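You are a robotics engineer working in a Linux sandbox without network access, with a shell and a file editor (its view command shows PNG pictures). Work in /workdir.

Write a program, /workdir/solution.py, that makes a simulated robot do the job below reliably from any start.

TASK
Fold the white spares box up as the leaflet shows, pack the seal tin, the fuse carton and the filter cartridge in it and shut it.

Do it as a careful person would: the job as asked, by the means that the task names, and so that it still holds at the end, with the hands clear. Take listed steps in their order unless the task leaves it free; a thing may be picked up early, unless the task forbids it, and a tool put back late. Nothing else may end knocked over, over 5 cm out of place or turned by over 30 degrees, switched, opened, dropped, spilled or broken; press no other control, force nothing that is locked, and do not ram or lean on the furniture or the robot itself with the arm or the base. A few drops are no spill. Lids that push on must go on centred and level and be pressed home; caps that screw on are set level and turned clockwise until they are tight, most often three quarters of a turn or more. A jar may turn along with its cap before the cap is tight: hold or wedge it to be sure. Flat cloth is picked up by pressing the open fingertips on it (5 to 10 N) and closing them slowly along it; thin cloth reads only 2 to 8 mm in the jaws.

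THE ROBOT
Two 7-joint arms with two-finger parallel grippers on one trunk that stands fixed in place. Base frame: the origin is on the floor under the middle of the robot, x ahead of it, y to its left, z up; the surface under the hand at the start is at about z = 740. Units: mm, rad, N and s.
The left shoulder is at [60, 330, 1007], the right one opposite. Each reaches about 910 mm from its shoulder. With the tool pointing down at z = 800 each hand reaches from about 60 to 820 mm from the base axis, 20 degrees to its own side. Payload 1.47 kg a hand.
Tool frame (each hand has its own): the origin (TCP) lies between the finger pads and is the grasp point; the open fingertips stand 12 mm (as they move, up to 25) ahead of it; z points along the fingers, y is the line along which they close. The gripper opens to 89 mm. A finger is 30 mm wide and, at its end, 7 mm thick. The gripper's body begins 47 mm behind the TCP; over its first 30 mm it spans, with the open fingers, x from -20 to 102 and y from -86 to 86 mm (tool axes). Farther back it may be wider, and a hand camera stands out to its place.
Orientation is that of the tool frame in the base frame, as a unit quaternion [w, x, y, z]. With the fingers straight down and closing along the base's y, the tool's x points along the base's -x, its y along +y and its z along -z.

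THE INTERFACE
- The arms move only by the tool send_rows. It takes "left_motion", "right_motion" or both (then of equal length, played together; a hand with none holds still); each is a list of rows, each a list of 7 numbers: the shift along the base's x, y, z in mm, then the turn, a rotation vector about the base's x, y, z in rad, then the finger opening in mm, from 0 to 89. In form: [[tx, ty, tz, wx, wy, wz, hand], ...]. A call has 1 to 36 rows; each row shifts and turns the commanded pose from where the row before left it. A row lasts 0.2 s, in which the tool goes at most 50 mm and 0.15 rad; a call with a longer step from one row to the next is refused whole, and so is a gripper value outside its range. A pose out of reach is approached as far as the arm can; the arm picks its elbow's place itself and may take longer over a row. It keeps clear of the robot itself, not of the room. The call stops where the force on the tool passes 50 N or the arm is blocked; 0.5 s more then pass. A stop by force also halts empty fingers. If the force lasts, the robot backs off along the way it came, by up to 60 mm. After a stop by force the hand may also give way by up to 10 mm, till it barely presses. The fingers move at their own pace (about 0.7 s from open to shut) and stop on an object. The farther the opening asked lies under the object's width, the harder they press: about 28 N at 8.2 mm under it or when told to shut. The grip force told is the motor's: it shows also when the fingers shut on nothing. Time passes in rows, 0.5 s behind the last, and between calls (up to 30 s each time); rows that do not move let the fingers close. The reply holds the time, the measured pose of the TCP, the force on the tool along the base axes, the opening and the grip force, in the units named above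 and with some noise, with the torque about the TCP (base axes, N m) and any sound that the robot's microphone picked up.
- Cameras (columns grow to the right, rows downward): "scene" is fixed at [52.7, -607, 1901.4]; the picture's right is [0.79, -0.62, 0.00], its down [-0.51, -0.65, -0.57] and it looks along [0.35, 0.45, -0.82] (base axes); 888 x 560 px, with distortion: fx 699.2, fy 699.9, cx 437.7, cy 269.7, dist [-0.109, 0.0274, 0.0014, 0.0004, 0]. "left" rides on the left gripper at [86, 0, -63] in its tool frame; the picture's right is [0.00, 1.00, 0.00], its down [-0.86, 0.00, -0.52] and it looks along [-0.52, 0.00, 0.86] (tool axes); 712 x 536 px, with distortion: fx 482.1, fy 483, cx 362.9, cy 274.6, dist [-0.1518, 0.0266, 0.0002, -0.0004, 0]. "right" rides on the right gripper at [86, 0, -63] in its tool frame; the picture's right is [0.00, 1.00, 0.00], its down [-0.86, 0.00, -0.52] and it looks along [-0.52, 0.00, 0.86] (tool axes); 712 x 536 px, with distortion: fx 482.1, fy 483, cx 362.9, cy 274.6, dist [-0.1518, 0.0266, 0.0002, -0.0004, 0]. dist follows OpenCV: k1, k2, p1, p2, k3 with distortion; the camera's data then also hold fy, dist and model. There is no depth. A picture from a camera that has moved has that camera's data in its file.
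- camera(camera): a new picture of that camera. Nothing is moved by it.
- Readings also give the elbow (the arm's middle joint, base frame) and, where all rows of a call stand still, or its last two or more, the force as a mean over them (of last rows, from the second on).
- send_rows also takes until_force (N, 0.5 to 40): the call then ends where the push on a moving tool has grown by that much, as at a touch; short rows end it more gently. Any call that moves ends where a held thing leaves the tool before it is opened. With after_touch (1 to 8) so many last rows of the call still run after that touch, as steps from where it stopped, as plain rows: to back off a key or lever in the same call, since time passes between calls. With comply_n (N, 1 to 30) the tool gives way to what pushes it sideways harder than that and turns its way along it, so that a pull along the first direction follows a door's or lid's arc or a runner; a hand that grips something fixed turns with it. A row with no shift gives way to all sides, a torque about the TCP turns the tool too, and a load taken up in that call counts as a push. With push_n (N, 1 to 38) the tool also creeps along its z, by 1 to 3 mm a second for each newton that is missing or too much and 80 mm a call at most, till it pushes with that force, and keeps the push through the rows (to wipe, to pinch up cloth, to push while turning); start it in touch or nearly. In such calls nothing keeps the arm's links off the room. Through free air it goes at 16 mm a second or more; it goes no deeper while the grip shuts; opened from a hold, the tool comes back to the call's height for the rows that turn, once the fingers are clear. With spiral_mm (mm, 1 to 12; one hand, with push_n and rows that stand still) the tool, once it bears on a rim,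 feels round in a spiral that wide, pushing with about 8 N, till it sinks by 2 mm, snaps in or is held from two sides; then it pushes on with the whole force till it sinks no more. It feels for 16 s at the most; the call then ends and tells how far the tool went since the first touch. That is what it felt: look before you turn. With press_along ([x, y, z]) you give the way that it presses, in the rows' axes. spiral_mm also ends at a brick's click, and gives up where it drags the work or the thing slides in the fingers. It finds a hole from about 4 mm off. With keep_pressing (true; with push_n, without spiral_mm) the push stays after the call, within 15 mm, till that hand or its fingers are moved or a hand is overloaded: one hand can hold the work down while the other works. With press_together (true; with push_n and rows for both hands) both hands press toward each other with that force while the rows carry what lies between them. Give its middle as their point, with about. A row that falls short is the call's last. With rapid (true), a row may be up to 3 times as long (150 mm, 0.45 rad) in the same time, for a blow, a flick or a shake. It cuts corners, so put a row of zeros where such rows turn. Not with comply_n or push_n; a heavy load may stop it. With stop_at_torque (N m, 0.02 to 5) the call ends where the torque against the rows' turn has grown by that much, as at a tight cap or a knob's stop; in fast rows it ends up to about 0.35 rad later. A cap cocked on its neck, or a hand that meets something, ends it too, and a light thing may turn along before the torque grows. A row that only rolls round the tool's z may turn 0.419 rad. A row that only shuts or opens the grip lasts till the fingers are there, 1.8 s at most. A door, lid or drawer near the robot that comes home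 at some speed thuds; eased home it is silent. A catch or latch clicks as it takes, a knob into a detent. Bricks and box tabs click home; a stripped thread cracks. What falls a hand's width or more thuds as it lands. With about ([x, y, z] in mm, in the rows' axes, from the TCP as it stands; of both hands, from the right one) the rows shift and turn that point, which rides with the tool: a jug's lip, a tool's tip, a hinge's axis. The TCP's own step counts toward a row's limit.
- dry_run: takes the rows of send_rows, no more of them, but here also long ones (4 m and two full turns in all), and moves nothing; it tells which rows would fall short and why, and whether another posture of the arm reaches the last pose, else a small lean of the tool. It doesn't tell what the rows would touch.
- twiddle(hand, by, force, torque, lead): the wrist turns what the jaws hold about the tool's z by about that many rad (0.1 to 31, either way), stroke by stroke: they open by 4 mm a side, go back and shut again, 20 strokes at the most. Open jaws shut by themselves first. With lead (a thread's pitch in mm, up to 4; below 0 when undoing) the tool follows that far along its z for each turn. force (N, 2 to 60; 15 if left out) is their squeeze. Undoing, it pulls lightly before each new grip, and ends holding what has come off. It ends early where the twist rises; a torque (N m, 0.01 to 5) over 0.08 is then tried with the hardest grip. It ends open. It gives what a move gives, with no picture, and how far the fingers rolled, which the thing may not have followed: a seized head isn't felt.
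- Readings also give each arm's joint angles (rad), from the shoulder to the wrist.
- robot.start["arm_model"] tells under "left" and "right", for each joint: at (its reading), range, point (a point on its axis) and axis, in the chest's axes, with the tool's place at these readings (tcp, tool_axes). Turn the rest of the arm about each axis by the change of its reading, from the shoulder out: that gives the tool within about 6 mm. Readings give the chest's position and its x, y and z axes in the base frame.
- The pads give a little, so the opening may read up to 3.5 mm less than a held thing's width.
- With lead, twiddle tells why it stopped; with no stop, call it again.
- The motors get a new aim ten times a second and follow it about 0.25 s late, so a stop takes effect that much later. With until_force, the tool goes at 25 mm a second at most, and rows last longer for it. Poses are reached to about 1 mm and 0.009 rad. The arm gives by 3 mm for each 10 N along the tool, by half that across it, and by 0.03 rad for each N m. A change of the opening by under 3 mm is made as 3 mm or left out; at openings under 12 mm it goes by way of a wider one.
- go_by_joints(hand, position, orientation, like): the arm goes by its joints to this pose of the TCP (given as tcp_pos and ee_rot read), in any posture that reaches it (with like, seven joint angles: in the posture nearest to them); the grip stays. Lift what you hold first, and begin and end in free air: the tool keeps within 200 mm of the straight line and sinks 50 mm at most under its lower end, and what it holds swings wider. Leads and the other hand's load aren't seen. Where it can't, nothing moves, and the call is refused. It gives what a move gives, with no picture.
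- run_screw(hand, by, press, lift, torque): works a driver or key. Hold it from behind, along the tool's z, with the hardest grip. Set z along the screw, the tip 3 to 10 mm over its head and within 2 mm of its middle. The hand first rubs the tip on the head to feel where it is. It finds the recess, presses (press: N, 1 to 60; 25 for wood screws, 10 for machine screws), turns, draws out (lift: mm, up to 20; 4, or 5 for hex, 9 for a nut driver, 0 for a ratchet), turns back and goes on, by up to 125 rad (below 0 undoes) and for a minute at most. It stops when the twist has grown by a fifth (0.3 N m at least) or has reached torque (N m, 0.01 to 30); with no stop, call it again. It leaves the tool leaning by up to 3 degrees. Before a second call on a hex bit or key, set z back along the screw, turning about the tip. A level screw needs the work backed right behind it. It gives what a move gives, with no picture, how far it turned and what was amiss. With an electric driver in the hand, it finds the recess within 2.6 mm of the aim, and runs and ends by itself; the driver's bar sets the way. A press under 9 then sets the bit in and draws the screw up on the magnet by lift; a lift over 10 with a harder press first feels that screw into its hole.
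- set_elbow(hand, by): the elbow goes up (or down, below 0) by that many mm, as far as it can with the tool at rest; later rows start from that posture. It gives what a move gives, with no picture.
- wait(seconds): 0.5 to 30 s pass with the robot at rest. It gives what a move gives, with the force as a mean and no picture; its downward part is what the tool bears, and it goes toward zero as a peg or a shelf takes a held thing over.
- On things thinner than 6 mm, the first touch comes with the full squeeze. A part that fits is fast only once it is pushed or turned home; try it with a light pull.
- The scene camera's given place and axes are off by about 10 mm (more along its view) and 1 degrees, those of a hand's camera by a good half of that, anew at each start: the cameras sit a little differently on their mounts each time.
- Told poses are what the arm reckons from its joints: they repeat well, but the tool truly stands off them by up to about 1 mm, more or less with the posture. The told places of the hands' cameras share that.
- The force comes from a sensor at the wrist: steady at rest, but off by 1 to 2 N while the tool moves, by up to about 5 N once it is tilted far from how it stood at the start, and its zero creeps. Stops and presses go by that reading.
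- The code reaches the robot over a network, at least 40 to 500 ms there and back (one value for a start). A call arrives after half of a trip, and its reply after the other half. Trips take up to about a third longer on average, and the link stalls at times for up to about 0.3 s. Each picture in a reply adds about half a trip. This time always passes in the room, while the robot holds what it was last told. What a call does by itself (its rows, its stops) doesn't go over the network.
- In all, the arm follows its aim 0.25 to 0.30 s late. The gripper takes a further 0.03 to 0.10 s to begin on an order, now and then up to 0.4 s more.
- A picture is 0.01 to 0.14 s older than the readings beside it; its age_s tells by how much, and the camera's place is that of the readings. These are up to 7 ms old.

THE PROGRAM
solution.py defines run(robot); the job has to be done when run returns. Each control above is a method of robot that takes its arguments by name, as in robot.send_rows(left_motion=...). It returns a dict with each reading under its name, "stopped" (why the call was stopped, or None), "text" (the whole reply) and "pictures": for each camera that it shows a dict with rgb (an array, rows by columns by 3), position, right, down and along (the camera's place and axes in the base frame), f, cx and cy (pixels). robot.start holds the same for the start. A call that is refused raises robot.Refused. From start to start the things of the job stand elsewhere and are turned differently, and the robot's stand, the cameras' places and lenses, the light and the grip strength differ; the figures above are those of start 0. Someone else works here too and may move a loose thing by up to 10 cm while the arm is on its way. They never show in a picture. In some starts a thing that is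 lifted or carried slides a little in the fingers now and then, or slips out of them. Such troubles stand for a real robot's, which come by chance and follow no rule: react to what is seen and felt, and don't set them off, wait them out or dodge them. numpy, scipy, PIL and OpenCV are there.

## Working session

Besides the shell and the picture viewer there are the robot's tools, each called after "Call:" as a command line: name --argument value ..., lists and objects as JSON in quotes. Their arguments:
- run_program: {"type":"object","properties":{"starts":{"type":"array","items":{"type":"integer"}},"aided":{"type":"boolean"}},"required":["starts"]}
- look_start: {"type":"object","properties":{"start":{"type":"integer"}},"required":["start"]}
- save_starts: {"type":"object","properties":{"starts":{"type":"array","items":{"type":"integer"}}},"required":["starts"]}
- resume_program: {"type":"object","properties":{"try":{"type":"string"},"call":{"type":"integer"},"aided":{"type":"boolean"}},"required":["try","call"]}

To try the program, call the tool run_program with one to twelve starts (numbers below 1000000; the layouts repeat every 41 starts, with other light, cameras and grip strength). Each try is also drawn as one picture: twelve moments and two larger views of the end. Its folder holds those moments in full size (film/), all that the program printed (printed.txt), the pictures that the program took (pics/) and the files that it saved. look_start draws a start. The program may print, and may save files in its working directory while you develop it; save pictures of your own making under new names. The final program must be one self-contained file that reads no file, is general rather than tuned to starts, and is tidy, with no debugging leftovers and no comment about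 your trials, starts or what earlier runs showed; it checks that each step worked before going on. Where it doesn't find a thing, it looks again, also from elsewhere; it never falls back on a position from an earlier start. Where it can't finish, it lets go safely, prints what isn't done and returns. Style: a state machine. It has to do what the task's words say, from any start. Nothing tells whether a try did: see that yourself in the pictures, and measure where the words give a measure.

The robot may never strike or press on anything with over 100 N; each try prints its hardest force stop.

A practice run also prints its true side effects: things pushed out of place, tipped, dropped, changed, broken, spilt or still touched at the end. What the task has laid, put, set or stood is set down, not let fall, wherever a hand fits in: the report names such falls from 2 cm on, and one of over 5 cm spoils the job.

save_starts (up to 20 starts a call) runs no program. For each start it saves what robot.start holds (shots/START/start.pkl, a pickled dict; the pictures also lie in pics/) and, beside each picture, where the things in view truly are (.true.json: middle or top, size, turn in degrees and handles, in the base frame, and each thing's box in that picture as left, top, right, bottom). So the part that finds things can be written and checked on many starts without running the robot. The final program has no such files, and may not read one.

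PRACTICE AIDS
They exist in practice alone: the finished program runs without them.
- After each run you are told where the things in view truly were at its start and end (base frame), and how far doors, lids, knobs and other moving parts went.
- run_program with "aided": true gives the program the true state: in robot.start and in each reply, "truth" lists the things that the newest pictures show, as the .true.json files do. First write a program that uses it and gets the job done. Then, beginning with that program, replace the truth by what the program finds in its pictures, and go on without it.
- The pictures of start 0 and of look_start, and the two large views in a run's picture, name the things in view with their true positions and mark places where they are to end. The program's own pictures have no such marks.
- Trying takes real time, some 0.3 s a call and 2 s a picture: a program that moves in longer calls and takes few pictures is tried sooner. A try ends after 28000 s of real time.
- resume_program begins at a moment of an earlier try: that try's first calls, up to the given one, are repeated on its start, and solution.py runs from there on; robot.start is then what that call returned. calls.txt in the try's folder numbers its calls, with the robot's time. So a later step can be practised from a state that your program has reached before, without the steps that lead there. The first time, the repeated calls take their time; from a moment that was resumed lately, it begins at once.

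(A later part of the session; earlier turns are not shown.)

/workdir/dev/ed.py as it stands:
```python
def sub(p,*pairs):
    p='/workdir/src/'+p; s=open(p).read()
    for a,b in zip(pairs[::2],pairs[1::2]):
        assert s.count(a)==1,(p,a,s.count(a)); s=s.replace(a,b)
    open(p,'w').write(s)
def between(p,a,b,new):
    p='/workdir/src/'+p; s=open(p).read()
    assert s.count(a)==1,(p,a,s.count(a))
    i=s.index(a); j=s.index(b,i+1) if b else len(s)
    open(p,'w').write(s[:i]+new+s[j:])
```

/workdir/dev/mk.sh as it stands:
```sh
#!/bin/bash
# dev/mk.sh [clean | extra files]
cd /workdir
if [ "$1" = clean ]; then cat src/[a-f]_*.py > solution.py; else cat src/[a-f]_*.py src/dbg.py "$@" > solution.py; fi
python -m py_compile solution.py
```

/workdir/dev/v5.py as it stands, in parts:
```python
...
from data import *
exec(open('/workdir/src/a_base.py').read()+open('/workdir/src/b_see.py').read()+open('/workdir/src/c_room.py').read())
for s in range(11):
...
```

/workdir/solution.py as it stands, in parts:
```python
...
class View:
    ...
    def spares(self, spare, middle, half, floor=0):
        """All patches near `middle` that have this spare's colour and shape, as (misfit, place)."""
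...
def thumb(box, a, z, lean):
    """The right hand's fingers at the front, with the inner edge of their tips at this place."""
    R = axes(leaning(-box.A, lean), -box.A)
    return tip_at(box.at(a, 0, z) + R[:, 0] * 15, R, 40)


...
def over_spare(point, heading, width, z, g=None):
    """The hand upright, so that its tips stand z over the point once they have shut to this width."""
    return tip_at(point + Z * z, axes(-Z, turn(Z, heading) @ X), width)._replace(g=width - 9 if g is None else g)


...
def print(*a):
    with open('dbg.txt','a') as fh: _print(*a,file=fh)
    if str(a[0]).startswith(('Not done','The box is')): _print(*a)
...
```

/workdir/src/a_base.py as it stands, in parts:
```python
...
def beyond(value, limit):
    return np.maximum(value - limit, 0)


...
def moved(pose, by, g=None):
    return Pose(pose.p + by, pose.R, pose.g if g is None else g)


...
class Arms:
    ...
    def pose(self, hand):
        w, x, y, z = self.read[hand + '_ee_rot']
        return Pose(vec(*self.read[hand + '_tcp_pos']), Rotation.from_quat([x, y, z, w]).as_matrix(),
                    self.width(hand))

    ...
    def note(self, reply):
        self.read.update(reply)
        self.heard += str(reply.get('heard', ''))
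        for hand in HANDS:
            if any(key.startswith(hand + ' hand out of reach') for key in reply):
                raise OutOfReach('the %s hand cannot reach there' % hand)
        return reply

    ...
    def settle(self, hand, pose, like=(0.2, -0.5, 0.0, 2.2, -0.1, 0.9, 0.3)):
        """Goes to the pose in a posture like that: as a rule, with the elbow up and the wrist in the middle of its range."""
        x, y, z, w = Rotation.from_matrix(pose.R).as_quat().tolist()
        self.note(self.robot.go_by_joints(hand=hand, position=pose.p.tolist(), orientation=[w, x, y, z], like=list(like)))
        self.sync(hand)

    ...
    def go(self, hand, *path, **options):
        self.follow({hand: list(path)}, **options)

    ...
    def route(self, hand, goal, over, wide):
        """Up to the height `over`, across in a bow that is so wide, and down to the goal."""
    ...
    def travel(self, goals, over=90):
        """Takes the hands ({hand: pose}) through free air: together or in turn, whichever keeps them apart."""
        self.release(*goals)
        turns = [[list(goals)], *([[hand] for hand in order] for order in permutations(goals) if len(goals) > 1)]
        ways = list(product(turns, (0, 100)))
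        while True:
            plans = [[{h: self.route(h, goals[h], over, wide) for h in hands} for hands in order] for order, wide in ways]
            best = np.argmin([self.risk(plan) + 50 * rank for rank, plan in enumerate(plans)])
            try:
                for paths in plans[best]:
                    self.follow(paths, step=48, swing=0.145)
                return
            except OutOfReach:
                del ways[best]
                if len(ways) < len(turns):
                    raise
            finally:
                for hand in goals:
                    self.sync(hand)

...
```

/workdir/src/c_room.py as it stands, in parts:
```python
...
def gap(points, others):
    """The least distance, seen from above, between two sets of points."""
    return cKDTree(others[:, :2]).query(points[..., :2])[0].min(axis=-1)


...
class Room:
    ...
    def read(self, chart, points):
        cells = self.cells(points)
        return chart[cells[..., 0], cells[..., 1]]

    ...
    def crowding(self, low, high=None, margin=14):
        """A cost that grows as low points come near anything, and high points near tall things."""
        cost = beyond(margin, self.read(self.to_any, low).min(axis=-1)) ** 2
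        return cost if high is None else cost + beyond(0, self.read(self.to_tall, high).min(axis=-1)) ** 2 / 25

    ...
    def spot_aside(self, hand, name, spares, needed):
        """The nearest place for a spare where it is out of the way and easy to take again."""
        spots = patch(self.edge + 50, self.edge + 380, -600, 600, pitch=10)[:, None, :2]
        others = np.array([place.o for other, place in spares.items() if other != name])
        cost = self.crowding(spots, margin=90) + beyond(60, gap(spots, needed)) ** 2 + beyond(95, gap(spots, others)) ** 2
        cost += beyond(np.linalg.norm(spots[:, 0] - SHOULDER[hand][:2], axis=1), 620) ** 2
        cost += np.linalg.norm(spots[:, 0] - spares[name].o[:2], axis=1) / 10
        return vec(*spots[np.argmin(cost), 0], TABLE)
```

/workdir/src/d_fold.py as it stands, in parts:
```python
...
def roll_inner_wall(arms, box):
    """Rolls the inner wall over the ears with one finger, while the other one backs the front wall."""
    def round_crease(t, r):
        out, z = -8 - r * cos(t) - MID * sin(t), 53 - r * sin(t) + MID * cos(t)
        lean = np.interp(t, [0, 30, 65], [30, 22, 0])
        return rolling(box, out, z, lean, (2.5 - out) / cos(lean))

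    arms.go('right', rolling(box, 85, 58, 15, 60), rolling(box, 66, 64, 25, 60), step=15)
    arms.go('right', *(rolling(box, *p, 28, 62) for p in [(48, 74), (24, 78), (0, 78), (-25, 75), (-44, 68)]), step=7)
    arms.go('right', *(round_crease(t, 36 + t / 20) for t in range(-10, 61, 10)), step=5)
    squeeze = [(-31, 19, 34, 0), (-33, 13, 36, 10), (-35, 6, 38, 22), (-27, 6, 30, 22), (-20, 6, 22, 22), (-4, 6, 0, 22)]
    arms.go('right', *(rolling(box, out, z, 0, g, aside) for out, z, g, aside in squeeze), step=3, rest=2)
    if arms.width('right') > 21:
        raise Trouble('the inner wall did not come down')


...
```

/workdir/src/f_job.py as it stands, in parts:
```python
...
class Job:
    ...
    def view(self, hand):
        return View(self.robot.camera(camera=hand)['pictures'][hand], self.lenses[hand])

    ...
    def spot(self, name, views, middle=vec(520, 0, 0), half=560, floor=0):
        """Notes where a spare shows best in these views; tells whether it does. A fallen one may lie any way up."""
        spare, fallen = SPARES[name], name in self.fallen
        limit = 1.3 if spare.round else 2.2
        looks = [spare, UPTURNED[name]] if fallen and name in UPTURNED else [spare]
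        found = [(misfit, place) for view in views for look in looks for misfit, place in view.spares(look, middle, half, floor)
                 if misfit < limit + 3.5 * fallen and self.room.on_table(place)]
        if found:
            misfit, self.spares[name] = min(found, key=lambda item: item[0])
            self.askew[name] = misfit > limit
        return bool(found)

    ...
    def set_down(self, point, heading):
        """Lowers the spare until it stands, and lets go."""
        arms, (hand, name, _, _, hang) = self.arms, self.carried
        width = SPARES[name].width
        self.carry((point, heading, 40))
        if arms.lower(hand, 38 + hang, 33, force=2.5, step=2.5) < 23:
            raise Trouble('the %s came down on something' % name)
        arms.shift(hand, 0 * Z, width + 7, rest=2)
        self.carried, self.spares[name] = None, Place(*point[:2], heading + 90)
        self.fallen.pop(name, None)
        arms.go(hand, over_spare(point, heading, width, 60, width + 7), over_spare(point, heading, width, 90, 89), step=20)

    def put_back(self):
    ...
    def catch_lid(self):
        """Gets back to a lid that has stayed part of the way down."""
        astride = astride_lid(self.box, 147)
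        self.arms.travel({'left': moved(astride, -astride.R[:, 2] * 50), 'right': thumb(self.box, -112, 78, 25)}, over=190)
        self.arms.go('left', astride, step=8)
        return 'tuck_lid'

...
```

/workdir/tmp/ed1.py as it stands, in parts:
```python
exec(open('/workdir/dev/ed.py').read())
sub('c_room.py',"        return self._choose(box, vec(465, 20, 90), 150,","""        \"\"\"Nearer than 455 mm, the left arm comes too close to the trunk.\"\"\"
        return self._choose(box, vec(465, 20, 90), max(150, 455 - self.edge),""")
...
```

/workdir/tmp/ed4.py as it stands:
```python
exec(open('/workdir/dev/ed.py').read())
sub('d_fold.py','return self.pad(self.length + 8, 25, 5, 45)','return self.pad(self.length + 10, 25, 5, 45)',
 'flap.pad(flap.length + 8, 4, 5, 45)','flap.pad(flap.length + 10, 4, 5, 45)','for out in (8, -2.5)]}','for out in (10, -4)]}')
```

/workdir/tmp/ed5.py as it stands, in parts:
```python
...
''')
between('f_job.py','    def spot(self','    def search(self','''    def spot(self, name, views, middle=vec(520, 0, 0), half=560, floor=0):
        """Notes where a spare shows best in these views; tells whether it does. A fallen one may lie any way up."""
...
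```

```bash
cd /workdir; python - <<'E'
exec(open('/workdir/dev/ed.py').read())
sub('a_base.py', '''        """Goes to the pose in a posture like that: as a rule, with the elbow up and the wrist in the middle of its range."""
        x, y, z, w = Rotation.from_matrix(pose.R).as_quat().tolist()
        self.note(self.robot.go_by_joints(hand=hand, position=pose.p.tolist(), orientation=[w, x, y, z], like=list(like)))
''', '''        """Goes to the pose in a posture like that: as a rule, elbow up and wrist in the middle of its range."""
        orientation = np.roll(Rotation.from_matrix(pose.R).as_quat(), 1).tolist()
        self.note(self.robot.go_by_joints(hand=hand, position=pose.p.tolist(), orientation=orientation, like=[*like]))
''', '''            plans = [[{h: self.route(h, goals[h], over, wide) for h in hands} for hands in order] for order, wide in ways]
''', '''            plans = [[{h: self.route(h, goals[h], over, wide) for h in hands} for hands in order]
                     for order, wide in ways]
''')
sub('c_room.py', '''        cost = self.crowding(spots, margin=90) + beyond(60, gap(spots, needed)) ** 2 + beyond(95, gap(spots, others)) ** 2
''', '''        cost = self.crowding(spots, margin=90)
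        cost += beyond(60, gap(spots, needed)) ** 2 + beyond(95, gap(spots, others)) ** 2
''')
sub('d_fold.py', '''    squeeze = [(-31, 19, 34, 0), (-33, 13, 36, 10), (-35, 6, 38, 22), (-27, 6, 30, 22), (-20, 6, 22, 22), (-4, 6, 0, 22)]
''', '''    squeeze = [(-31, 19, 34, 0), (-33, 13, 36, 10), (-35, 6, 38, 22),
               (-27, 6, 30, 22), (-20, 6, 22, 22), (-4, 6, 0, 22)]
''')
sub('f_job.py', '''        found = [(misfit, place) for view in views for look in looks for misfit, place in view.spares(look, middle, half, floor)
''', '''        found = [(misfit, place) for view, look in product(views, looks)
                 for misfit, place in view.spares(look, middle, half, floor)
''', '''        arms.go(hand, over_spare(point, heading, width, 60, width + 7), over_spare(point, heading, width, 90, 89), step=20)
''', '''        arms.go(hand, *(over_spare(point, heading, width, z, g) for z, g in ((60, width + 7), (90, 89))), step=20)
''', '''        self.arms.travel({'left': moved(astride, -astride.R[:, 2] * 50), 'right': thumb(self.box, -112, 78, 25)}, over=190)
''', '''        goals = {'left': moved(astride, -astride.R[:, 2] * 50), 'right': thumb(self.box, -112, 78, 25)}
        self.arms.travel(goals, over=190)
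''')
E
awk 'length>120{print FILENAME": "FNR": "length}' src/[a-f]_*.py; dev/mk.sh clean; cat > dev/unused.py <<'E'
import ast,collections
src=open('/workdir/solution.py').read(); t=ast.parse(src)
used=collections.Counter()
for n in ast.walk(t):
    if isinstance(n,ast.Name) and isinstance(n.ctx,ast.Load): used[n.id]+=1
    if isinstance(n,ast.Attribute) and isinstance(n.ctx,ast.Load): used[n.attr]+=1
    if isinstance(n,ast.Constant) and isinstance(n.value,str): used[n.value]+=1
for n in ast.walk(t):
    if isinstance(n,(ast.FunctionDef,ast.ClassDef)) and not used[n.name] and not n.name.startswith('__'): print('unused def',n.name)
    if isinstance(n,(ast.Import,ast.ImportFrom)):
        for a in n.names:
            if not used[(a.asname or a.name)]: print('unused import',a.name)
    if isinstance(n,ast.Attribute) and isinstance(n.ctx,ast.Store) and not used[n.attr]: print('unused attr',n.attr)
for n in t.body:
    if isinstance(n,ast.Assign):
        for m in ast.walk(n):
            if isinstance(m,ast.Name) and isinstance(m.ctx,ast.Store) and not used[m.id] and m.id!='_': print('unused global',m.id)
import builtins
glob={m.id for n in t.body if isinstance(n,ast.Assign) for m in ast.walk(n) if isinstance(m,ast.Name) and isinstance(m.ctx,ast.Store)}|{n.name for n in t.body if isinstance(n,(ast.FunctionDef,ast.ClassDef))}|{a.asname or a.name for n in t.body if isinstance(n,(ast.Import,ast.ImportFrom)) for a in n.names}|set(dir(builtins))
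for f in [n for n in t.body if isinstance(n,ast.FunctionDef)]+[m for n in t.body if isinstance(n,ast.ClassDef) for m in n.body if isinstance(m,ast.FunctionDef)]:
    loads={m.id for m in ast.walk(f) if isinstance(m,ast.Name) and isinstance(m.ctx,ast.Load)}
    stores={m.id for m in ast.walk(f) if isinstance(m,ast.Name) and isinstance(m.ctx,ast.Store)}|{a.arg for m in ast.walk(f) if isinstance(m,ast.arguments) for a in m.args+m.kwonlyargs+[x for x in (m.vararg,m.kwarg) if x]}|{m.name for m in ast.walk(f) if isinstance(m,(ast.FunctionDef,ast.ExceptHandler)) and m is not f and m.name}
    for v in stores-loads-{'_','self'}: print('unused local',f.name,v)
    for v in loads-stores-glob: print('UNDEFINED',f.name,v)
E
python dev/unused.py; dev/mk.sh
```

```text
(no output)
```

Call:
run_program --starts '[123,130,170,208,258,296,339,385,430,473,505,543]' --aided true

```text
start 123: the program ran to its end; ended at 656 s after 300 calls; force stops 0; side effects: none; picture: runs/091_start123/film.png
truly, at the start (base frame, mm): white spares box middle [449.0, 150.0, 741.0], turned -84.0 degrees; seal tin middle [550.0, -46.0, 750.0], turned 47.0 degrees; white spares box inside top [450.0, 151.0, 743.0], turned -84.0 degrees; fuse carton middle [438.0, -118.0, 750.0], turned -50.0 degrees; filter cartridge middle [510.0, -211.0, 750.0], turned -146.0 degrees; box leaflet middle [779.0, -237.0, 873.0], turned -91.0 degrees; white spares box right side middle [460.0, 44.0, 741.0], turned to -0.0 degrees (shut 90.0, open 0.0); white spares box front wall middle [357.0, 141.0, 741.0], turned to -0.0 degrees (shut 90.0, open 0.0); white spares box back wall middle [540.0, 160.0, 741.0], turned to -0.0 degrees (shut 90.0, open 0.0); white spares box right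 front ear middle [368.0, 35.0, 741.0], turned to -0.0 degrees (shut 90.0, open 0.0); white spares box wall top middle [328.0, 138.0, 741.0], turned to -0.0 degrees (shut 90.0, open 0.0); white spares box right back ear middle [551.0, 53.0, 741.0], turned to 0.0 degrees (shut 90.0, open 0.0); white spares box left side middle [438.0, 257.0, 741.0], turned to -0.0 degrees (shut 90.0, open 0.0); white spares box inner wall middle [300.0, 135.0, 741.0], turned to -0.0 degrees (shut 90.0, open 0.0); white spares box left front ear middle [346.0, 247.0, 741.0], turned to -0.0 degrees (shut 90.0, open 0.0); white spares box left back ear middle [529.0, 266.0, 741.0], turned to 0.0 degrees (shut 90.0, open 0.0)
truly, at the end (base frame, mm): white spares box middle [467.0, 24.0, 741.0], turned 1.0 degrees; knurled piston nut middle [492.0, 513.0, 872.0], turned -90.0 degrees; follower plate middle [492.0, 513.0, 858.0], turned 90.0 degrees; new seal middle [492.0, 513.0, 847.0], turned 90.0 degrees; guide ring middle [492.0, 513.0, 834.0], turned 90.0 degrees; new seal middle [492.0, 513.0, 820.0], turned 90.0 degrees; worn seal middle [422.0, 388.0, 745.0], turned 90.0 degrees; grease tub middle [232.0, -520.0, 764.0], turned -90.0 degrees; worn seal middle [512.0, 388.0, 745.0], turned 90.0 degrees; care caddy middle [412.0, -645.0, 750.0], turned -90.0 degrees; oil bottle middle [232.0, -668.0, 785.0], turned -90.0 degrees; scrap tray middle [492.0, 653.0, 754.0], turned -90.0 degrees
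truly, parts that move: white spares box right side turns from 90 (shut) to 0 (open) degrees: -0 at the start, -0 to 146.5 on the way, 89.3 at the end; white spares box front wall turns from 90 (shut) to 0 (open) degrees: -0 at the start, -0.1 to 90.5 on the way, 89.4 at the end; white spares box back wall turns from 90 (shut) to 0 (open) degrees: -0 at the start, -0.2 to 90.5 on the way, 87.5 at the end; white spares box right front ear turns from 90 (shut) to 0 (open) degrees: -0 at the start, -26.1 to 153.5 on the way, 89.6 at the end; white spares box wall top turns from 90 (shut) to 0 (open) degrees: -0 at the start, -0 to 97.1 on the way, 88.5 at the end; white spares box right back ear turns from 90 (shut) to 0 (open) degrees: 0 at the start, -26.1 to 154.1 on the way, 89.4 at the end; white spares box left side turns from 90 (shut) to 0 (open) degrees: -0 at the start, -0 to 146.1 on the way, 89.3 at the end; white spares box inner wall turns from 90 (shut) to 0 (open) degrees: -0 at the start, -0 to 110.1 on the way, 90.8 at the end
The box is folded, packed and shut.

start 130: the program ran to its end; ended at 633 s after 330 calls; force stops 0; side effects: none; picture: runs/091_start130/film.png
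truly, at the start (base frame, mm): white spares box middle [473.0, 129.0, 741.0], turned -83.0 degrees; seal tin middle [398.0, -76.0, 750.0], turned -81.0 degrees; white spares box inside top [475.0, 129.0, 743.0], turned -83.0 degrees; fuse carton middle [490.0, -64.0, 750.0], turned 64.0 degrees; filter cartridge middle [483.0, -192.0, 750.0], turned 33.0 degrees; white spares box front wall middle [381.0, 118.0, 741.0], turned to -0.0 degrees (shut 90.0, open 0.0); white spares box left side middle [460.0, 236.0, 741.0], turned to -0.0 degrees (shut 90.0, open 0.0); white spares box wall top middle [353.0, 114.0, 741.0], turned to -0.0 degrees (shut 90.0, open 0.0); white spares box left front ear middle [368.0, 224.0, 741.0], turned to -0.0 degrees (shut 90.0, open 0.0); white spares box inner wall middle [324.0, 111.0, 741.0], turned to -0.0 degrees (shut 90.0, open 0.0); white spares box back wall middle [564.0, 140.0, 741.0], turned to -0.0 degrees (shut 90.0, open 0.0); white spares box right side middle [486.0, 23.0, 741.0], turned to -0.0 degrees (shut 90.0, open 0.0); white spares box right front ear middle [394.0, 12.0, 741.0], turned to -0.0 degrees (shut 90.0, open 0.0); white spares box left back ear middle [551.0, 247.0, 741.0], turned to 0.0 degrees (shut 90.0, open 0.0); white spares box right back ear middle [577.0, 34.0, 741.0], turned to 0.0 degrees (shut 90.0, open 0.0); white spares box lid middle [651.0, 151.0, 741.0], turned to -0.0 degrees (shut 90.0, open 0.0)
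truly, at the end (base frame, mm): white spares box middle [471.0, 21.0, 741.0], turned 1.0 degrees; knurled piston nut middle [542.0, 513.0, 872.0], turned -90.0 degrees; follower plate middle [542.0, 513.0, 858.0], turned 90.0 degrees; new seal middle [542.0, 513.0, 847.0], turned 90.0 degrees; guide ring middle [542.0, 513.0, 834.0], turned 90.0 degrees; new seal middle [542.0, 513.0, 820.0], turned 90.0 degrees; grease tub middle [282.0, -520.0, 764.0], turned -90.0 degrees; worn seal middle [472.0, 388.0, 745.0], turned 90.0 degrees; worn seal middle [562.0, 388.0, 745.0], turned 90.0 degrees; care caddy middle [462.0, -645.0, 750.0], turned -90.0 degrees; oil bottle middle [282.0, -668.0, 785.0], turned -90.0 degrees
truly, parts that move: white spares box front wall turns from 90 (shut) to 0 (open) degrees: -0 at the start, -0.1 to 90.5 on the way, 89.4 at the end; white spares box left side turns from 90 (shut) to 0 (open) degrees: -0 at the start, -0 to 145.4 on the way, 89.3 at the end; white spares box wall top turns from 90 (shut) to 0 (open) degrees: -0 at the start, -0 to 97.7 on the way, 88.1 at the end; white spares box left front ear turns from 90 (shut) to 0 (open) degrees: -0 at the start, -23.1 to 153.9 on the way, 89.6 at the end; white spares box inner wall turns from 90 (shut) to 0 (open) degrees: -0 at the start, -0 to 110.3 on the way, 91.1 at the end; white spares box back wall turns from 90 (shut) to 0 (open) degrees: -0 at the start, -0.9 to 90.5 on the way, 87.5 at the end; white spares box right side turns from 90 (shut) to 0 (open) degrees: -0 at the start, -0.1 to 145.4 on the way, 89.3 at the end; white spares box right front ear turns from 90 (shut) to 0 (open) degrees: -0 at the start, -22.8 to 153.8 on the way, 89.6 at the end
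The box is folded, packed and shut.

start 170: the program ran to its end; ended at 754 s after 336 calls; force stops 0; side effects: none; picture: runs/091_start170/film.png
truly, at the start (base frame, mm): white spares box middle [564.0, 133.0, 741.0], turned -105.0 degrees; seal tin middle [361.0, -179.0, 750.0], turned 114.0 degrees; white spares box inside top [566.0, 132.0, 743.0], turned -105.0 degrees; fuse carton middle [483.0, -184.0, 750.0], turned -169.0 degrees; filter cartridge middle [531.0, -260.0, 750.0], turned 1.0 degrees; white spares box wall top middle [447.0, 163.0, 741.0], turned to -0.0 degrees (shut 90.0, open 0.0); white spares box inner wall middle [419.0, 171.0, 741.0], turned to -0.0 degrees (shut 90.0, open 0.0); white spares box front wall middle [475.0, 156.0, 741.0], turned to -0.0 degrees (shut 90.0, open 0.0); white spares box right front ear middle [447.0, 53.0, 741.0], turned to -0.0 degrees (shut 90.0, open 0.0); white spares box left front ear middle [501.0, 260.0, 741.0], turned to -0.0 degrees (shut 90.0, open 0.0); white spares box right side middle [537.0, 29.0, 741.0], turned to -0.0 degrees (shut 90.0, open 0.0); white spares box left side middle [591.0, 236.0, 741.0], turned to -0.0 degrees (shut 90.0, open 0.0); worn seal middle [472.0, 338.0, 745.0], turned 90.0 degrees; white spares box back wall middle [653.0, 109.0, 741.0], turned to -0.0 degrees (shut 90.0, open 0.0); worn seal middle [562.0, 338.0, 745.0], turned 90.0 degrees; white spares box right back ear middle [626.0, 6.0, 741.0], turned to 0.0 degrees (shut 90.0, open 0.0)
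truly, at the end (base frame, mm): white spares box middle [467.0, -8.0, 741.0], turned 1.0 degrees; knurled piston nut middle [542.0, 463.0, 872.0], turned -90.0 degrees; follower plate middle [542.0, 463.0, 858.0], turned 90.0 degrees; new seal middle [542.0, 463.0, 847.0], turned 90.0 degrees; guide ring middle [542.0, 463.0, 834.0], turned 90.0 degrees; new seal middle [542.0, 463.0, 820.0], turned 90.0 degrees; worn seal middle [472.0, 338.0, 745.0], turned 90.0 degrees; grease tub middle [282.0, -570.0, 764.0], turned -90.0 degrees; worn seal middle [562.0, 338.0, 745.0], turned 90.0 degrees; care caddy middle [462.0, -695.0, 750.0], turned -90.0 degrees; scrap tray middle [542.0, 603.0, 754.0], turned -90.0 degrees
truly, parts that move: white spares box wall top turns from 90 (shut) to 0 (open) degrees: -0 at the start, -0 to 97.6 on the way, 86.9 at the end; white spares box inner wall turns from 90 (shut) to 0 (open) degrees: -0 at the start, -0 to 109.6 on the way, 92.3 at the end; white spares box front wall turns from 90 (shut) to 0 (open) degrees: -0 at the start, -0.1 to 90.5 on the way, 89.4 at the end; white spares box right front ear turns from 90 (shut) to 0 (open) degrees: -0 at the start, -22.7 to 154.8 on the way, 89.6 at the end; white spares box left front ear turns from 90 (shut) to 0 (open) degrees: -0 at the start, -25.3 to 154.9 on the way, 89.6 at the end; white spares box right side turns from 90 (shut) to 0 (open) degrees: -0 at the start, -0.1 to 145.3 on the way, 89.3 at the end; white spares box left side turns from 90 (shut) to 0 (open) degrees: -0 at the start, -0 to 146.2 on the way, 89.3 at the end; white spares box back wall turns from 90 (shut) to 0 (open) degrees: -0 at the start, -0.3 to 90.5 on the way, 87.5 at the end
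The box is folded, packed and shut.

start 208: the program ran to its end; ended at 832 s after 441 calls; force stops 1, the hardest at 50 N; side effects: none; picture: runs/091_start208/film.png
truly, at the start (base frame, mm): white spares box middle [635.0, 233.0, 741.0], turned 113.0 degrees; seal tin middle [485.0, -15.0, 750.0], turned -65.0 degrees; white spares box inside top [633.0, 233.0, 743.0], turned 113.0 degrees; fuse carton middle [530.0, -113.0, 750.0], turned -30.0 degrees; filter cartridge middle [660.0, -119.0, 750.0], turned -80.0 degrees; white spares box lid middle [470.0, 164.0, 741.0], turned to -0.0 degrees (shut 90.0, open 0.0); white spares box right lid wing middle [430.0, 251.0, 741.0], turned to 0.0 degrees (shut 90.0, open 0.0); white spares box lid flap middle [394.0, 132.0, 741.0], turned to 0.0 degrees (shut 90.0, open 0.0); white spares box back wall middle [550.0, 198.0, 741.0], turned to -0.0 degrees (shut 90.0, open 0.0); white spares box right back ear middle [509.0, 297.0, 741.0], turned to 0.0 degrees (shut 90.0, open 0.0); white spares box left lid wing middle [504.0, 74.0, 741.0], turned to 0.0 degrees (shut 90.0, open 0.0); white spares box left back ear middle [592.0, 99.0, 741.0], turned to 0.0 degrees (shut 90.0, open 0.0); white spares box right side middle [593.0, 332.0, 741.0], turned to -0.0 degrees (shut 90.0, open 0.0); white spares box left side middle [676.0, 135.0, 741.0], turned to -0.0 degrees (shut 90.0, open 0.0); worn seal middle [522.0, 438.0, 745.0], turned 90.0 degrees; worn seal middle [612.0, 438.0, 745.0], turned 90.0 degrees
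truly, at the end (base frame, mm): white spares box middle [506.0, 21.0, 741.0], turned 1.0 degrees; grease tub middle [332.0, -470.0, 764.0], turned -90.0 degrees; knurled piston nut middle [592.0, 563.0, 872.0], turned -90.0 degrees; follower plate middle [592.0, 563.0, 858.0], turned 90.0 degrees; new seal middle [592.0, 563.0, 847.0], turned 90.0 degrees; oil bottle middle [332.0, -618.0, 785.0], turned -90.0 degrees; worn seal middle [522.0, 438.0, 745.0], turned 90.0 degrees; care caddy middle [512.0, -595.0, 750.0], turned -90.0 degrees; worn seal middle [612.0, 438.0, 745.0], turned 90.0 degrees
truly, parts that move: white spares box lid turns from 90 (shut) to 0 (open) degrees: -0 at the start, -0.3 to 92.6 on the way, 92.5 at the end; white spares box right lid wing turns from 90 (shut) to 0 (open) degrees: 0 at the start, 0 to 172 on the way, 99.4 at the end; white spares box lid flap turns from 90 (shut) to 0 (open) degrees: 0 at the start, 0 to 102.8 on the way, 87.1 at the end; white spares box back wall turns from 90 (shut) to 0 (open) degrees: -0 at the start, -0.2 to 90.5 on the way, 87.6 at the end; white spares box right back ear turns from 90 (shut) to 0 (open) degrees: 0 at the start, -22.7 to 153.7 on the way, 89.4 at the end; white spares box left lid wing turns from 90 (shut) to 0 (open) degrees: 0 at the start, 0 to 172 on the way, 97.6 at the end; white spares box left back ear turns from 90 (shut) to 0 (open) degrees: 0 at the start, -23.5 to 154 on the way, 89.4 at the end; white spares box right side turns from 90 (shut) to 0 (open) degrees: -0 at the start, -0.1 to 145.4 on the way, 89.3 at the end
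The box is folded, packed and shut.

start 258: the program ran to its end; ended at 708 s after 350 calls; force stops 0; side effects: none; picture: runs/091_start258/film.png
truly, at the start (base frame, mm): white spares box middle [483.0, 100.0, 741.0], turned -107.0 degrees; seal tin middle [299.0, -30.0, 750.0], turned -173.0 degrees; white spares box inside top [484.0, 99.0, 743.0], turned -107.0 degrees; fuse carton middle [394.0, -212.0, 750.0], turned -146.0 degrees; filter cartridge middle [386.0, -126.0, 750.0], turned 119.0 degrees; white spares box front wall middle [394.0, 127.0, 741.0], turned to -0.0 degrees (shut 90.0, open 0.0); box leaflet middle [700.0, -293.0, 873.0], turned -91.0 degrees; white spares box wall top middle [367.0, 136.0, 741.0], turned to -0.0 degrees (shut 90.0, open 0.0); white spares box left front ear middle [426.0, 229.0, 741.0], turned to -0.0 degrees (shut 90.0, open 0.0); white spares box left side middle [515.0, 202.0, 741.0], turned to -0.0 degrees (shut 90.0, open 0.0); white spares box inner wall middle [340.0, 144.0, 741.0], turned to -0.0 degrees (shut 90.0, open 0.0); white spares box right front ear middle [362.0, 25.0, 741.0], turned to -0.0 degrees (shut 90.0, open 0.0); white spares box right side middle [450.0, -3.0, 741.0], turned to -0.0 degrees (shut 90.0, open 0.0); white spares box back wall middle [571.0, 72.0, 741.0], turned to -0.0 degrees (shut 90.0, open 0.0); white spares box left back ear middle [602.0, 174.0, 741.0], turned to 0.0 degrees (shut 90.0, open 0.0); white spares box right back ear middle [538.0, -30.0, 741.0], turned to 0.0 degrees (shut 90.0, open 0.0)
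truly, at the end (base frame, mm): white spares box middle [449.0, -10.0, 741.0], turned 0.0 degrees; knurled piston nut middle [442.0, 463.0, 872.0], turned -90.0 degrees; follower plate middle [442.0, 463.0, 858.0], turned 90.0 degrees; new seal middle [442.0, 463.0, 847.0], turned 90.0 degrees; guide ring middle [442.0, 463.0, 834.0], turned 90.0 degrees; new seal middle [442.0, 463.0, 820.0], turned 90.0 degrees; worn seal middle [372.0, 338.0, 745.0], turned 90.0 degrees; worn seal middle [462.0, 338.0, 745.0], turned 90.0 degrees; grease tub middle [182.0, -570.0, 764.0], turned -90.0 degrees; care caddy middle [362.0, -695.0, 750.0], turned -90.0 degrees; piston leaflet middle [721.0, 463.0, 873.0], turned -90.0 degrees; box leaflet middle [700.0, -293.0, 873.0], turned -91.0 degrees
truly, parts that move: white spares box front wall turns from 90 (shut) to 0 (open) degrees: -0 at the start, -0.1 to 90.5 on the way, 89.5 at the end; white spares box wall top turns from 90 (shut) to 0 (open) degrees: -0 at the start, -0 to 94.4 on the way, 86.3 at the end; white spares box left front ear turns from 90 (shut) to 0 (open) degrees: -0 at the start, -25.4 to 155.2 on the way, 89.6 at the end; white spares box left side turns from 90 (shut) to 0 (open) degrees: -0 at the start, -0 to 146.3 on the way, 89.3 at the end; white spares box inner wall turns from 90 (shut) to 0 (open) degrees: -0 at the start, -0 to 109.7 on the way, 93.8 at the end; white spares box right front ear turns from 90 (shut) to 0 (open) degrees: -0 at the start, -24.2 to 154.3 on the way, 89.6 at the end; white spares box right side turns from 90 (shut) to 0 (open) degrees: -0 at the start, -0.1 to 145.9 on the way, 89.3 at the end; white spares box back wall turns from 90 (shut) to 0 (open) degrees: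 -0 at the start, -0.3 to 90.5 on the way, 87.5 at the end
The box is folded, packed and shut.

start 296: the program ran to its end; ended at 649 s after 352 calls; force stops 0; side effects: none; picture: runs/091_start296/film.png
truly, at the start (base frame, mm): white spares box middle [577.0, -41.0, 741.0], turned -44.0 degrees; seal tin middle [455.0, -256.0, 750.0], turned -28.0 degrees; white spares box inside top [578.0, -40.0, 743.0], turned -44.0 degrees; fuse carton middle [724.0, -212.0, 750.0], turned -118.0 degrees; filter cartridge middle [690.0, -294.0, 750.0], turned 34.0 degrees; white spares box left side middle [500.0, 34.0, 741.0], turned to -0.0 degrees (shut 90.0, open 0.0); white spares box left back ear middle [565.0, 99.0, 741.0], turned to 0.0 degrees (shut 90.0, open 0.0); white spares box left front ear middle [436.0, -32.0, 741.0], turned to -0.0 degrees (shut 90.0, open 0.0); worn seal middle [522.0, 288.0, 745.0], turned 90.0 degrees; white spares box left lid wing middle [636.0, 156.0, 741.0], turned to 0.0 degrees (shut 90.0, open 0.0); white spares box back wall middle [642.0, 25.0, 741.0], turned to -0.0 degrees (shut 90.0, open 0.0); white spares box front wall middle [512.0, -107.0, 741.0], turned to -0.0 degrees (shut 90.0, open 0.0); worn seal middle [612.0, 288.0, 745.0], turned 90.0 degrees; white spares box wall top middle [492.0, -128.0, 741.0], turned to -0.0 degrees (shut 90.0, open 0.0); white spares box lid middle [703.0, 87.0, 741.0], turned to -0.0 degrees (shut 90.0, open 0.0); white spares box inner wall middle [472.0, -148.0, 741.0], turned to -0.0 degrees (shut 90.0, open 0.0)
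truly, at the end (base frame, mm): white spares box middle [502.0, -64.0, 741.0], turned 0.0 degrees; white spares box inside top [502.0, -62.0, 743.0], turned 0.0 degrees; grease tub middle [332.0, -620.0, 764.0], turned -90.0 degrees; worn seal middle [522.0, 288.0, 745.0], turned 90.0 degrees
truly, parts that move: white spares box left side turns from 90 (shut) to 0 (open) degrees: -0 at the start, -0.1 to 148.7 on the way, 89.4 at the end; white spares box left back ear turns from 90 (shut) to 0 (open) degrees: 0 at the start, -33.7 to 152.1 on the way, 89.4 at the end; white spares box left front ear turns from 90 (shut) to 0 (open) degrees: -0 at the start, -33.8 to 156.3 on the way, 89.6 at the end; white spares box left lid wing turns from 90 (shut) to 0 (open) degrees: 0 at the start, 0 to 172 on the way, 97.3 at the end; white spares box back wall turns from 90 (shut) to 0 (open) degrees: -0 at the start, -0.4 to 90.5 on the way, 87.6 at the end; white spares box front wall turns from 90 (shut) to 0 (open) degrees: -0 at the start, -0.1 to 90.5 on the way, 89.4 at the end; white spares box wall top turns from 90 (shut) to 0 (open) degrees: -0 at the start, -0 to 97.7 on the way, 91.1 at the end; white spares box lid turns from 90 (shut) to 0 (open) degrees: -0 at the start, -0.3 to 92.7 on the way, 92.7 at the end
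The box is folded, packed and shut.

start 339: the program ran to its end; ended at 751 s after 371 calls; force stops 1, the hardest at 50 N; side effects: none; picture: runs/091_start339/film.png
truly, at the start (base frame, mm): white spares box middle [446.0, 20.0, 741.0], turned -85.0 degrees; seal tin middle [605.0, -186.0, 750.0], turned -36.0 degrees; white spares box inside top [447.0, 20.0, 743.0], turned -85.0 degrees; fuse carton middle [450.0, -268.0, 750.0], turned -65.0 degrees; filter cartridge middle [529.0, -254.0, 750.0], turned 173.0 degrees; white spares box left side middle [437.0, 127.0, 741.0], turned to -0.0 degrees (shut 90.0, open 0.0); white spares box back wall middle [538.0, 28.0, 741.0], turned to -0.0 degrees (shut 90.0, open 0.0); white spares box left back ear middle [528.0, 135.0, 741.0], turned to 0.0 degrees (shut 90.0, open 0.0); white spares box front wall middle [354.0, 12.0, 741.0], turned to -0.0 degrees (shut 90.0, open 0.0); white spares box left front ear middle [344.0, 119.0, 741.0], turned to -0.0 degrees (shut 90.0, open 0.0); white spares box wall top middle [325.0, 10.0, 741.0], turned to -0.0 degrees (shut 90.0, open 0.0); white spares box right side middle [455.0, -87.0, 741.0], turned to -0.0 degrees (shut 90.0, open 0.0); white spares box right back ear middle [546.0, -79.0, 741.0], turned to 0.0 degrees (shut 90.0, open 0.0); white spares box lid middle [624.0, 36.0, 741.0], turned to -0.0 degrees (shut 90.0, open 0.0); white spares box inner wall middle [297.0, 7.0, 741.0], turned to -0.0 degrees (shut 90.0, open 0.0); white spares box left lid wing middle [619.0, 131.0, 741.0], turned to 0.0 degrees (shut 90.0, open 0.0)
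truly, at the end (base frame, mm): white spares box middle [510.0, -65.0, 741.0], turned 0.0 degrees; white spares box inside top [510.0, -63.0, 743.0], turned 0.0 degrees; knurled piston nut middle [592.0, 413.0, 872.0], turned -90.0 degrees; follower plate middle [592.0, 413.0, 858.0], turned 90.0 degrees; new seal middle [592.0, 413.0, 847.0], turned 90.0 degrees; guide ring middle [592.0, 413.0, 834.0], turned 90.0 degrees; new seal middle [592.0, 413.0, 820.0], turned 90.0 degrees; grease tub middle [332.0, -620.0, 764.0], turned -90.0 degrees; worn seal middle [522.0, 288.0, 745.0], turned 90.0 degrees; scrap tray middle [592.0, 553.0, 754.0], turned -90.0 degrees
truly, parts that move: white spares box left side turns from 90 (shut) to 0 (open) degrees: -0 at the start, -0 to 145.1 on the way, 89.2 at the end; white spares box back wall turns from 90 (shut) to 0 (open) degrees: -0 at the start, -0.5 to 90.5 on the way, 87.5 at the end; white spares box left back ear turns from 90 (shut) to 0 (open) degrees: 0 at the start, -22.1 to 154 on the way, 89.5 at the end; white spares box front wall turns from 90 (shut) to 0 (open) degrees: -0 at the start, -0.1 to 90.6 on the way, 89.5 at the end; white spares box left front ear turns from 90 (shut) to 0 (open) degrees: -0 at the start, -22.2 to 155.8 on the way, 89.6 at the end; white spares box wall top turns from 90 (shut) to 0 (open) degrees: -0 at the start, -0 to 83.7 on the way, 79.9 at the end; white spares box right side turns from 90 (shut) to 0 (open) degrees: -0 at the start, -0 to 145.8 on the way, 89.2 at the end; white spares box right back ear turns from 90 (shut) to 0 (open) degrees: 0 at the start, -24 to 153.7 on the way, 89.4 at the end
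The box is folded, packed and shut.

start 385: the program ran to its end; ended at 647 s after 323 calls; force stops 0; side effects: none; picture: runs/091_start385/film.png
truly, at the start (base frame, mm): white spares box middle [522.0, 93.0, 741.0], turned -85.0 degrees; seal tin middle [495.0, -168.0, 750.0], turned 32.0 degrees; white spares box inside top [524.0, 93.0, 743.0], turned -85.0 degrees; fuse carton middle [384.0, -198.0, 750.0], turned -92.0 degrees; filter cartridge middle [567.0, -125.0, 750.0], turned -179.0 degrees; box leaflet middle [771.0, -244.0, 873.0], turned -90.0 degrees; white spares box front wall middle [430.0, 85.0, 741.0], turned to -0.0 degrees (shut 90.0, open 0.0); white spares box wall top middle [402.0, 82.0, 741.0], turned to -0.0 degrees (shut 90.0, open 0.0); white spares box left front ear middle [420.0, 191.0, 741.0], turned to -0.0 degrees (shut 90.0, open 0.0); white spares box inner wall middle [373.0, 79.0, 741.0], turned to -0.0 degrees (shut 90.0, open 0.0); white spares box left side middle [512.0, 200.0, 741.0], turned to -0.0 degrees (shut 90.0, open 0.0); white spares box right front ear middle [440.0, -22.0, 741.0], turned to -0.0 degrees (shut 90.0, open 0.0); white spares box right side middle [532.0, -14.0, 741.0], turned to -0.0 degrees (shut 90.0, open 0.0); white spares box back wall middle [614.0, 101.0, 741.0], turned to -0.0 degrees (shut 90.0, open 0.0); white spares box left back ear middle [604.0, 208.0, 741.0], turned to 0.0 degrees (shut 90.0, open 0.0); white spares box right back ear middle [623.0, -5.0, 741.0], turned to 0.0 degrees (shut 90.0, open 0.0)
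truly, at the end (base frame, mm): white spares box middle [467.0, 16.0, 741.0], turned -1.0 degrees; knurled piston nut middle [492.0, 513.0, 872.0], turned -90.0 degrees; follower plate middle [492.0, 513.0, 858.0], turned 90.0 degrees; new seal middle [492.0, 513.0, 847.0], turned 90.0 degrees; guide ring middle [492.0, 513.0, 834.0], turned 90.0 degrees; new seal middle [492.0, 513.0, 820.0], turned 90.0 degrees; worn seal middle [422.0, 388.0, 745.0], turned 90.0 degrees; grease tub middle [232.0, -520.0, 764.0], turned -90.0 degrees; worn seal middle [512.0, 388.0, 745.0], turned 90.0 degrees; care caddy middle [412.0, -645.0, 750.0], turned -90.0 degrees; oil bottle middle [232.0, -668.0, 785.0], turned -90.0 degrees; scrap tray middle [492.0, 653.0, 754.0], turned -90.0 degrees
truly, parts that move: white spares box front wall turns from 90 (shut) to 0 (open) degrees: -0 at the start, -0.1 to 90.5 on the way, 89.5 at the end; white spares box wall top turns from 90 (shut) to 0 (open) degrees: -0 at the start, -0 to 97.6 on the way, 85 at the end; white spares box left front ear turns from 90 (shut) to 0 (open) degrees: -0 at the start, -25 to 153.2 on the way, 89.6 at the end; white spares box inner wall turns from 90 (shut) to 0 (open) degrees: -0 at the start, -0 to 109.9 on the way, 95.5 at the end; white spares box left side turns from 90 (shut) to 0 (open) degrees: -0 at the start, -0 to 146.2 on the way, 89.2 at the end; white spares box right front ear turns from 90 (shut) to 0 (open) degrees: -0 at the start, -22.4 to 156.4 on the way, 89.6 at the end; white spares box right side turns from 90 (shut) to 0 (open) degrees: -0 at the start, -0 to 145.1 on the way, 89.2 at the end; white spares box back wall turns from 90 (shut) to 0 (open) degrees: -0 at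 the start, -0.3 to 90.5 on the way, 87.5 at the end
The box is folded, packed and shut.

start 430: the program ran to its end; ended at 802 s after 401 calls; force stops 0; side effects: none; picture: runs/091_start430/film.png
truly, at the start (base frame, mm): white spares box middle [580.0, 123.0, 741.0], turned 66.0 degrees; seal tin middle [670.0, -108.0, 750.0], turned -144.0 degrees; white spares box inside top [578.0, 124.0, 743.0], turned 66.0 degrees; fuse carton middle [466.0, -79.0, 750.0], turned -24.0 degrees; filter cartridge middle [434.0, -173.0, 750.0], turned -100.0 degrees; white spares box lid middle [416.0, 197.0, 741.0], turned to -0.0 degrees (shut 90.0, open 0.0); white spares box lid flap middle [341.0, 230.0, 741.0], turned to 0.0 degrees (shut 90.0, open 0.0); white spares box right lid wing middle [453.0, 285.0, 741.0], turned to 0.0 degrees (shut 90.0, open 0.0); white spares box back wall middle [496.0, 161.0, 741.0], turned to -0.0 degrees (shut 90.0, open 0.0); white spares box left lid wing middle [374.0, 110.0, 741.0], turned to 0.0 degrees (shut 90.0, open 0.0); white spares box right back ear middle [540.0, 258.0, 741.0], turned to 0.0 degrees (shut 90.0, open 0.0); white spares box left back ear middle [452.0, 63.0, 741.0], turned to 0.0 degrees (shut 90.0, open 0.0); white spares box left side middle [536.0, 25.0, 741.0], turned to -0.0 degrees (shut 90.0, open 0.0); white spares box left front ear middle [620.0, -12.0, 741.0], turned to -0.0 degrees (shut 90.0, open 0.0); worn seal middle [472.0, 388.0, 745.0], turned 90.0 degrees; white spares box right side middle [624.0, 221.0, 741.0], turned to -0.0 degrees (shut 90.0, open 0.0)
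truly, at the end (base frame, mm): white spares box middle [468.0, 22.0, 741.0], turned 0.0 degrees; knurled piston nut middle [542.0, 513.0, 872.0], turned -90.0 degrees; follower plate middle [542.0, 513.0, 858.0], turned 90.0 degrees; new seal middle [542.0, 513.0, 847.0], turned 90.0 degrees; guide ring middle [542.0, 513.0, 834.0], turned 90.0 degrees; new seal middle [542.0, 513.0, 820.0], turned 90.0 degrees; grease tub middle [282.0, -520.0, 764.0], turned -90.0 degrees; worn seal middle [562.0, 388.0, 745.0], turned 90.0 degrees; care caddy middle [462.0, -645.0, 750.0], turned -90.0 degrees; oil bottle middle [282.0, -668.0, 785.0], turned -90.0 degrees
truly, parts that move: white spares box lid turns from 90 (shut) to 0 (open) degrees: -0 at the start, -0.1 to 92.1 on the way, 92 at the end; white spares box lid flap turns from 90 (shut) to 0 (open) degrees: 0 at the start, -0.1 to 103.6 on the way, 87.5 at the end; white spares box right lid wing turns from 90 (shut) to 0 (open) degrees: 0 at the start, -0.1 to 172 on the way, 98.5 at the end; white spares box back wall turns from 90 (shut) to 0 (open) degrees: -0 at the start, -0.4 to 90.5 on the way, 87.5 at the end; white spares box left lid wing turns from 90 (shut) to 0 (open) degrees: 0 at the start, 0 to 172 on the way, 97 at the end; white spares box right back ear turns from 90 (shut) to 0 (open) degrees: 0 at the start, -23.3 to 153 on the way, 89.4 at the end; white spares box left back ear turns from 90 (shut) to 0 (open) degrees: 0 at the start, -25.5 to 153.7 on the way, 89.5 at the end; white spares box left side turns from 90 (shut) to 0 (open) degrees: -0 at the start, -0 to 146.4 on the way, 89.2 at the end
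The box is folded, packed and shut.

start 473: the program ran to its end; ended at 699 s after 374 calls; force stops 0; side effects: none; picture: runs/091_start473/film.png
truly, at the start (base frame, mm): white spares box middle [522.0, 235.0, 741.0], turned -76.0 degrees; seal tin middle [445.0, 22.0, 750.0], turned 89.0 degrees; white spares box inside top [523.0, 235.0, 743.0], turned -76.0 degrees; fuse carton middle [370.0, 33.0, 750.0], turned -85.0 degrees; filter cartridge middle [557.0, 28.0, 750.0], turned -153.0 degrees; knurled piston nut middle [542.0, 613.0, 872.0], turned -90.0 degrees; follower plate middle [542.0, 612.0, 858.0], turned 90.0 degrees; worn seal middle [472.0, 488.0, 745.0], turned 90.0 degrees; white spares box left side middle [496.0, 339.0, 741.0], turned to -0.0 degrees (shut 90.0, open 0.0); new seal middle [542.0, 612.0, 847.0], turned 90.0 degrees; guide ring middle [542.0, 612.0, 834.0], turned 90.0 degrees; white spares box left front ear middle [406.0, 316.0, 741.0], turned to -0.0 degrees (shut 90.0, open 0.0); worn seal middle [562.0, 488.0, 745.0], turned 90.0 degrees; new seal middle [542.0, 612.0, 820.0], turned 90.0 degrees; white spares box left back ear middle [585.0, 361.0, 741.0], turned to 0.0 degrees (shut 90.0, open 0.0); white spares box front wall middle [432.0, 212.0, 741.0], turned to -0.0 degrees (shut 90.0, open 0.0)
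truly, at the end (base frame, mm): white spares box middle [467.0, 22.0, 741.0], turned 0.0 degrees; grease tub middle [282.0, -420.0, 764.0], turned -90.0 degrees; oil bottle middle [282.0, -568.0, 785.0], turned -90.0 degrees; care caddy middle [462.0, -545.0, 750.0], turned -90.0 degrees; worn seal middle [472.0, 488.0, 745.0], turned 90.0 degrees; purple nozzle brush middle [282.0, -675.0, 793.0], turned -90.0 degrees
truly, parts that move: white spares box left side turns from 90 (shut) to 0 (open) degrees: -0 at the start, -0 to 146.1 on the way, 89.3 at the end; white spares box left front ear turns from 90 (shut) to 0 (open) degrees: -0 at the start, -24.6 to 154.1 on the way, 89.6 at the end; white spares box left back ear turns from 90 (shut) to 0 (open) degrees: 0 at the start, -24.5 to 152.9 on the way, 89.4 at the end; white spares box front wall turns from 90 (shut) to 0 (open) degrees: -0 at the start, -0.1 to 90.5 on the way, 89.5 at the end; white spares box wall top turns from 90 (shut) to 0 (open) degrees: -0 at the start, -0.1 to 95.8 on the way, 85.9 at the end; white spares box inner wall turns from 90 (shut) to 0 (open) degrees: -0 at the start, -0 to 109.8 on the way, 93.6 at the end; white spares box right front ear turns from 90 (shut) to 0 (open) degrees: -0 at the start, -24.9 to 154.5 on the way, 89.6 at the end; white spares box right side turns from 90 (shut) to 0 (open) degrees: -0 at the start, -0.1 to 146.2 on the way, 89.3 at the end
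The box is folded, packed and shut.

start 505: the program ran to its end; ended at 816 s after 360 calls; force stops 1, the hardest at 50 N; side effects: none; picture: runs/091_start505/film.png
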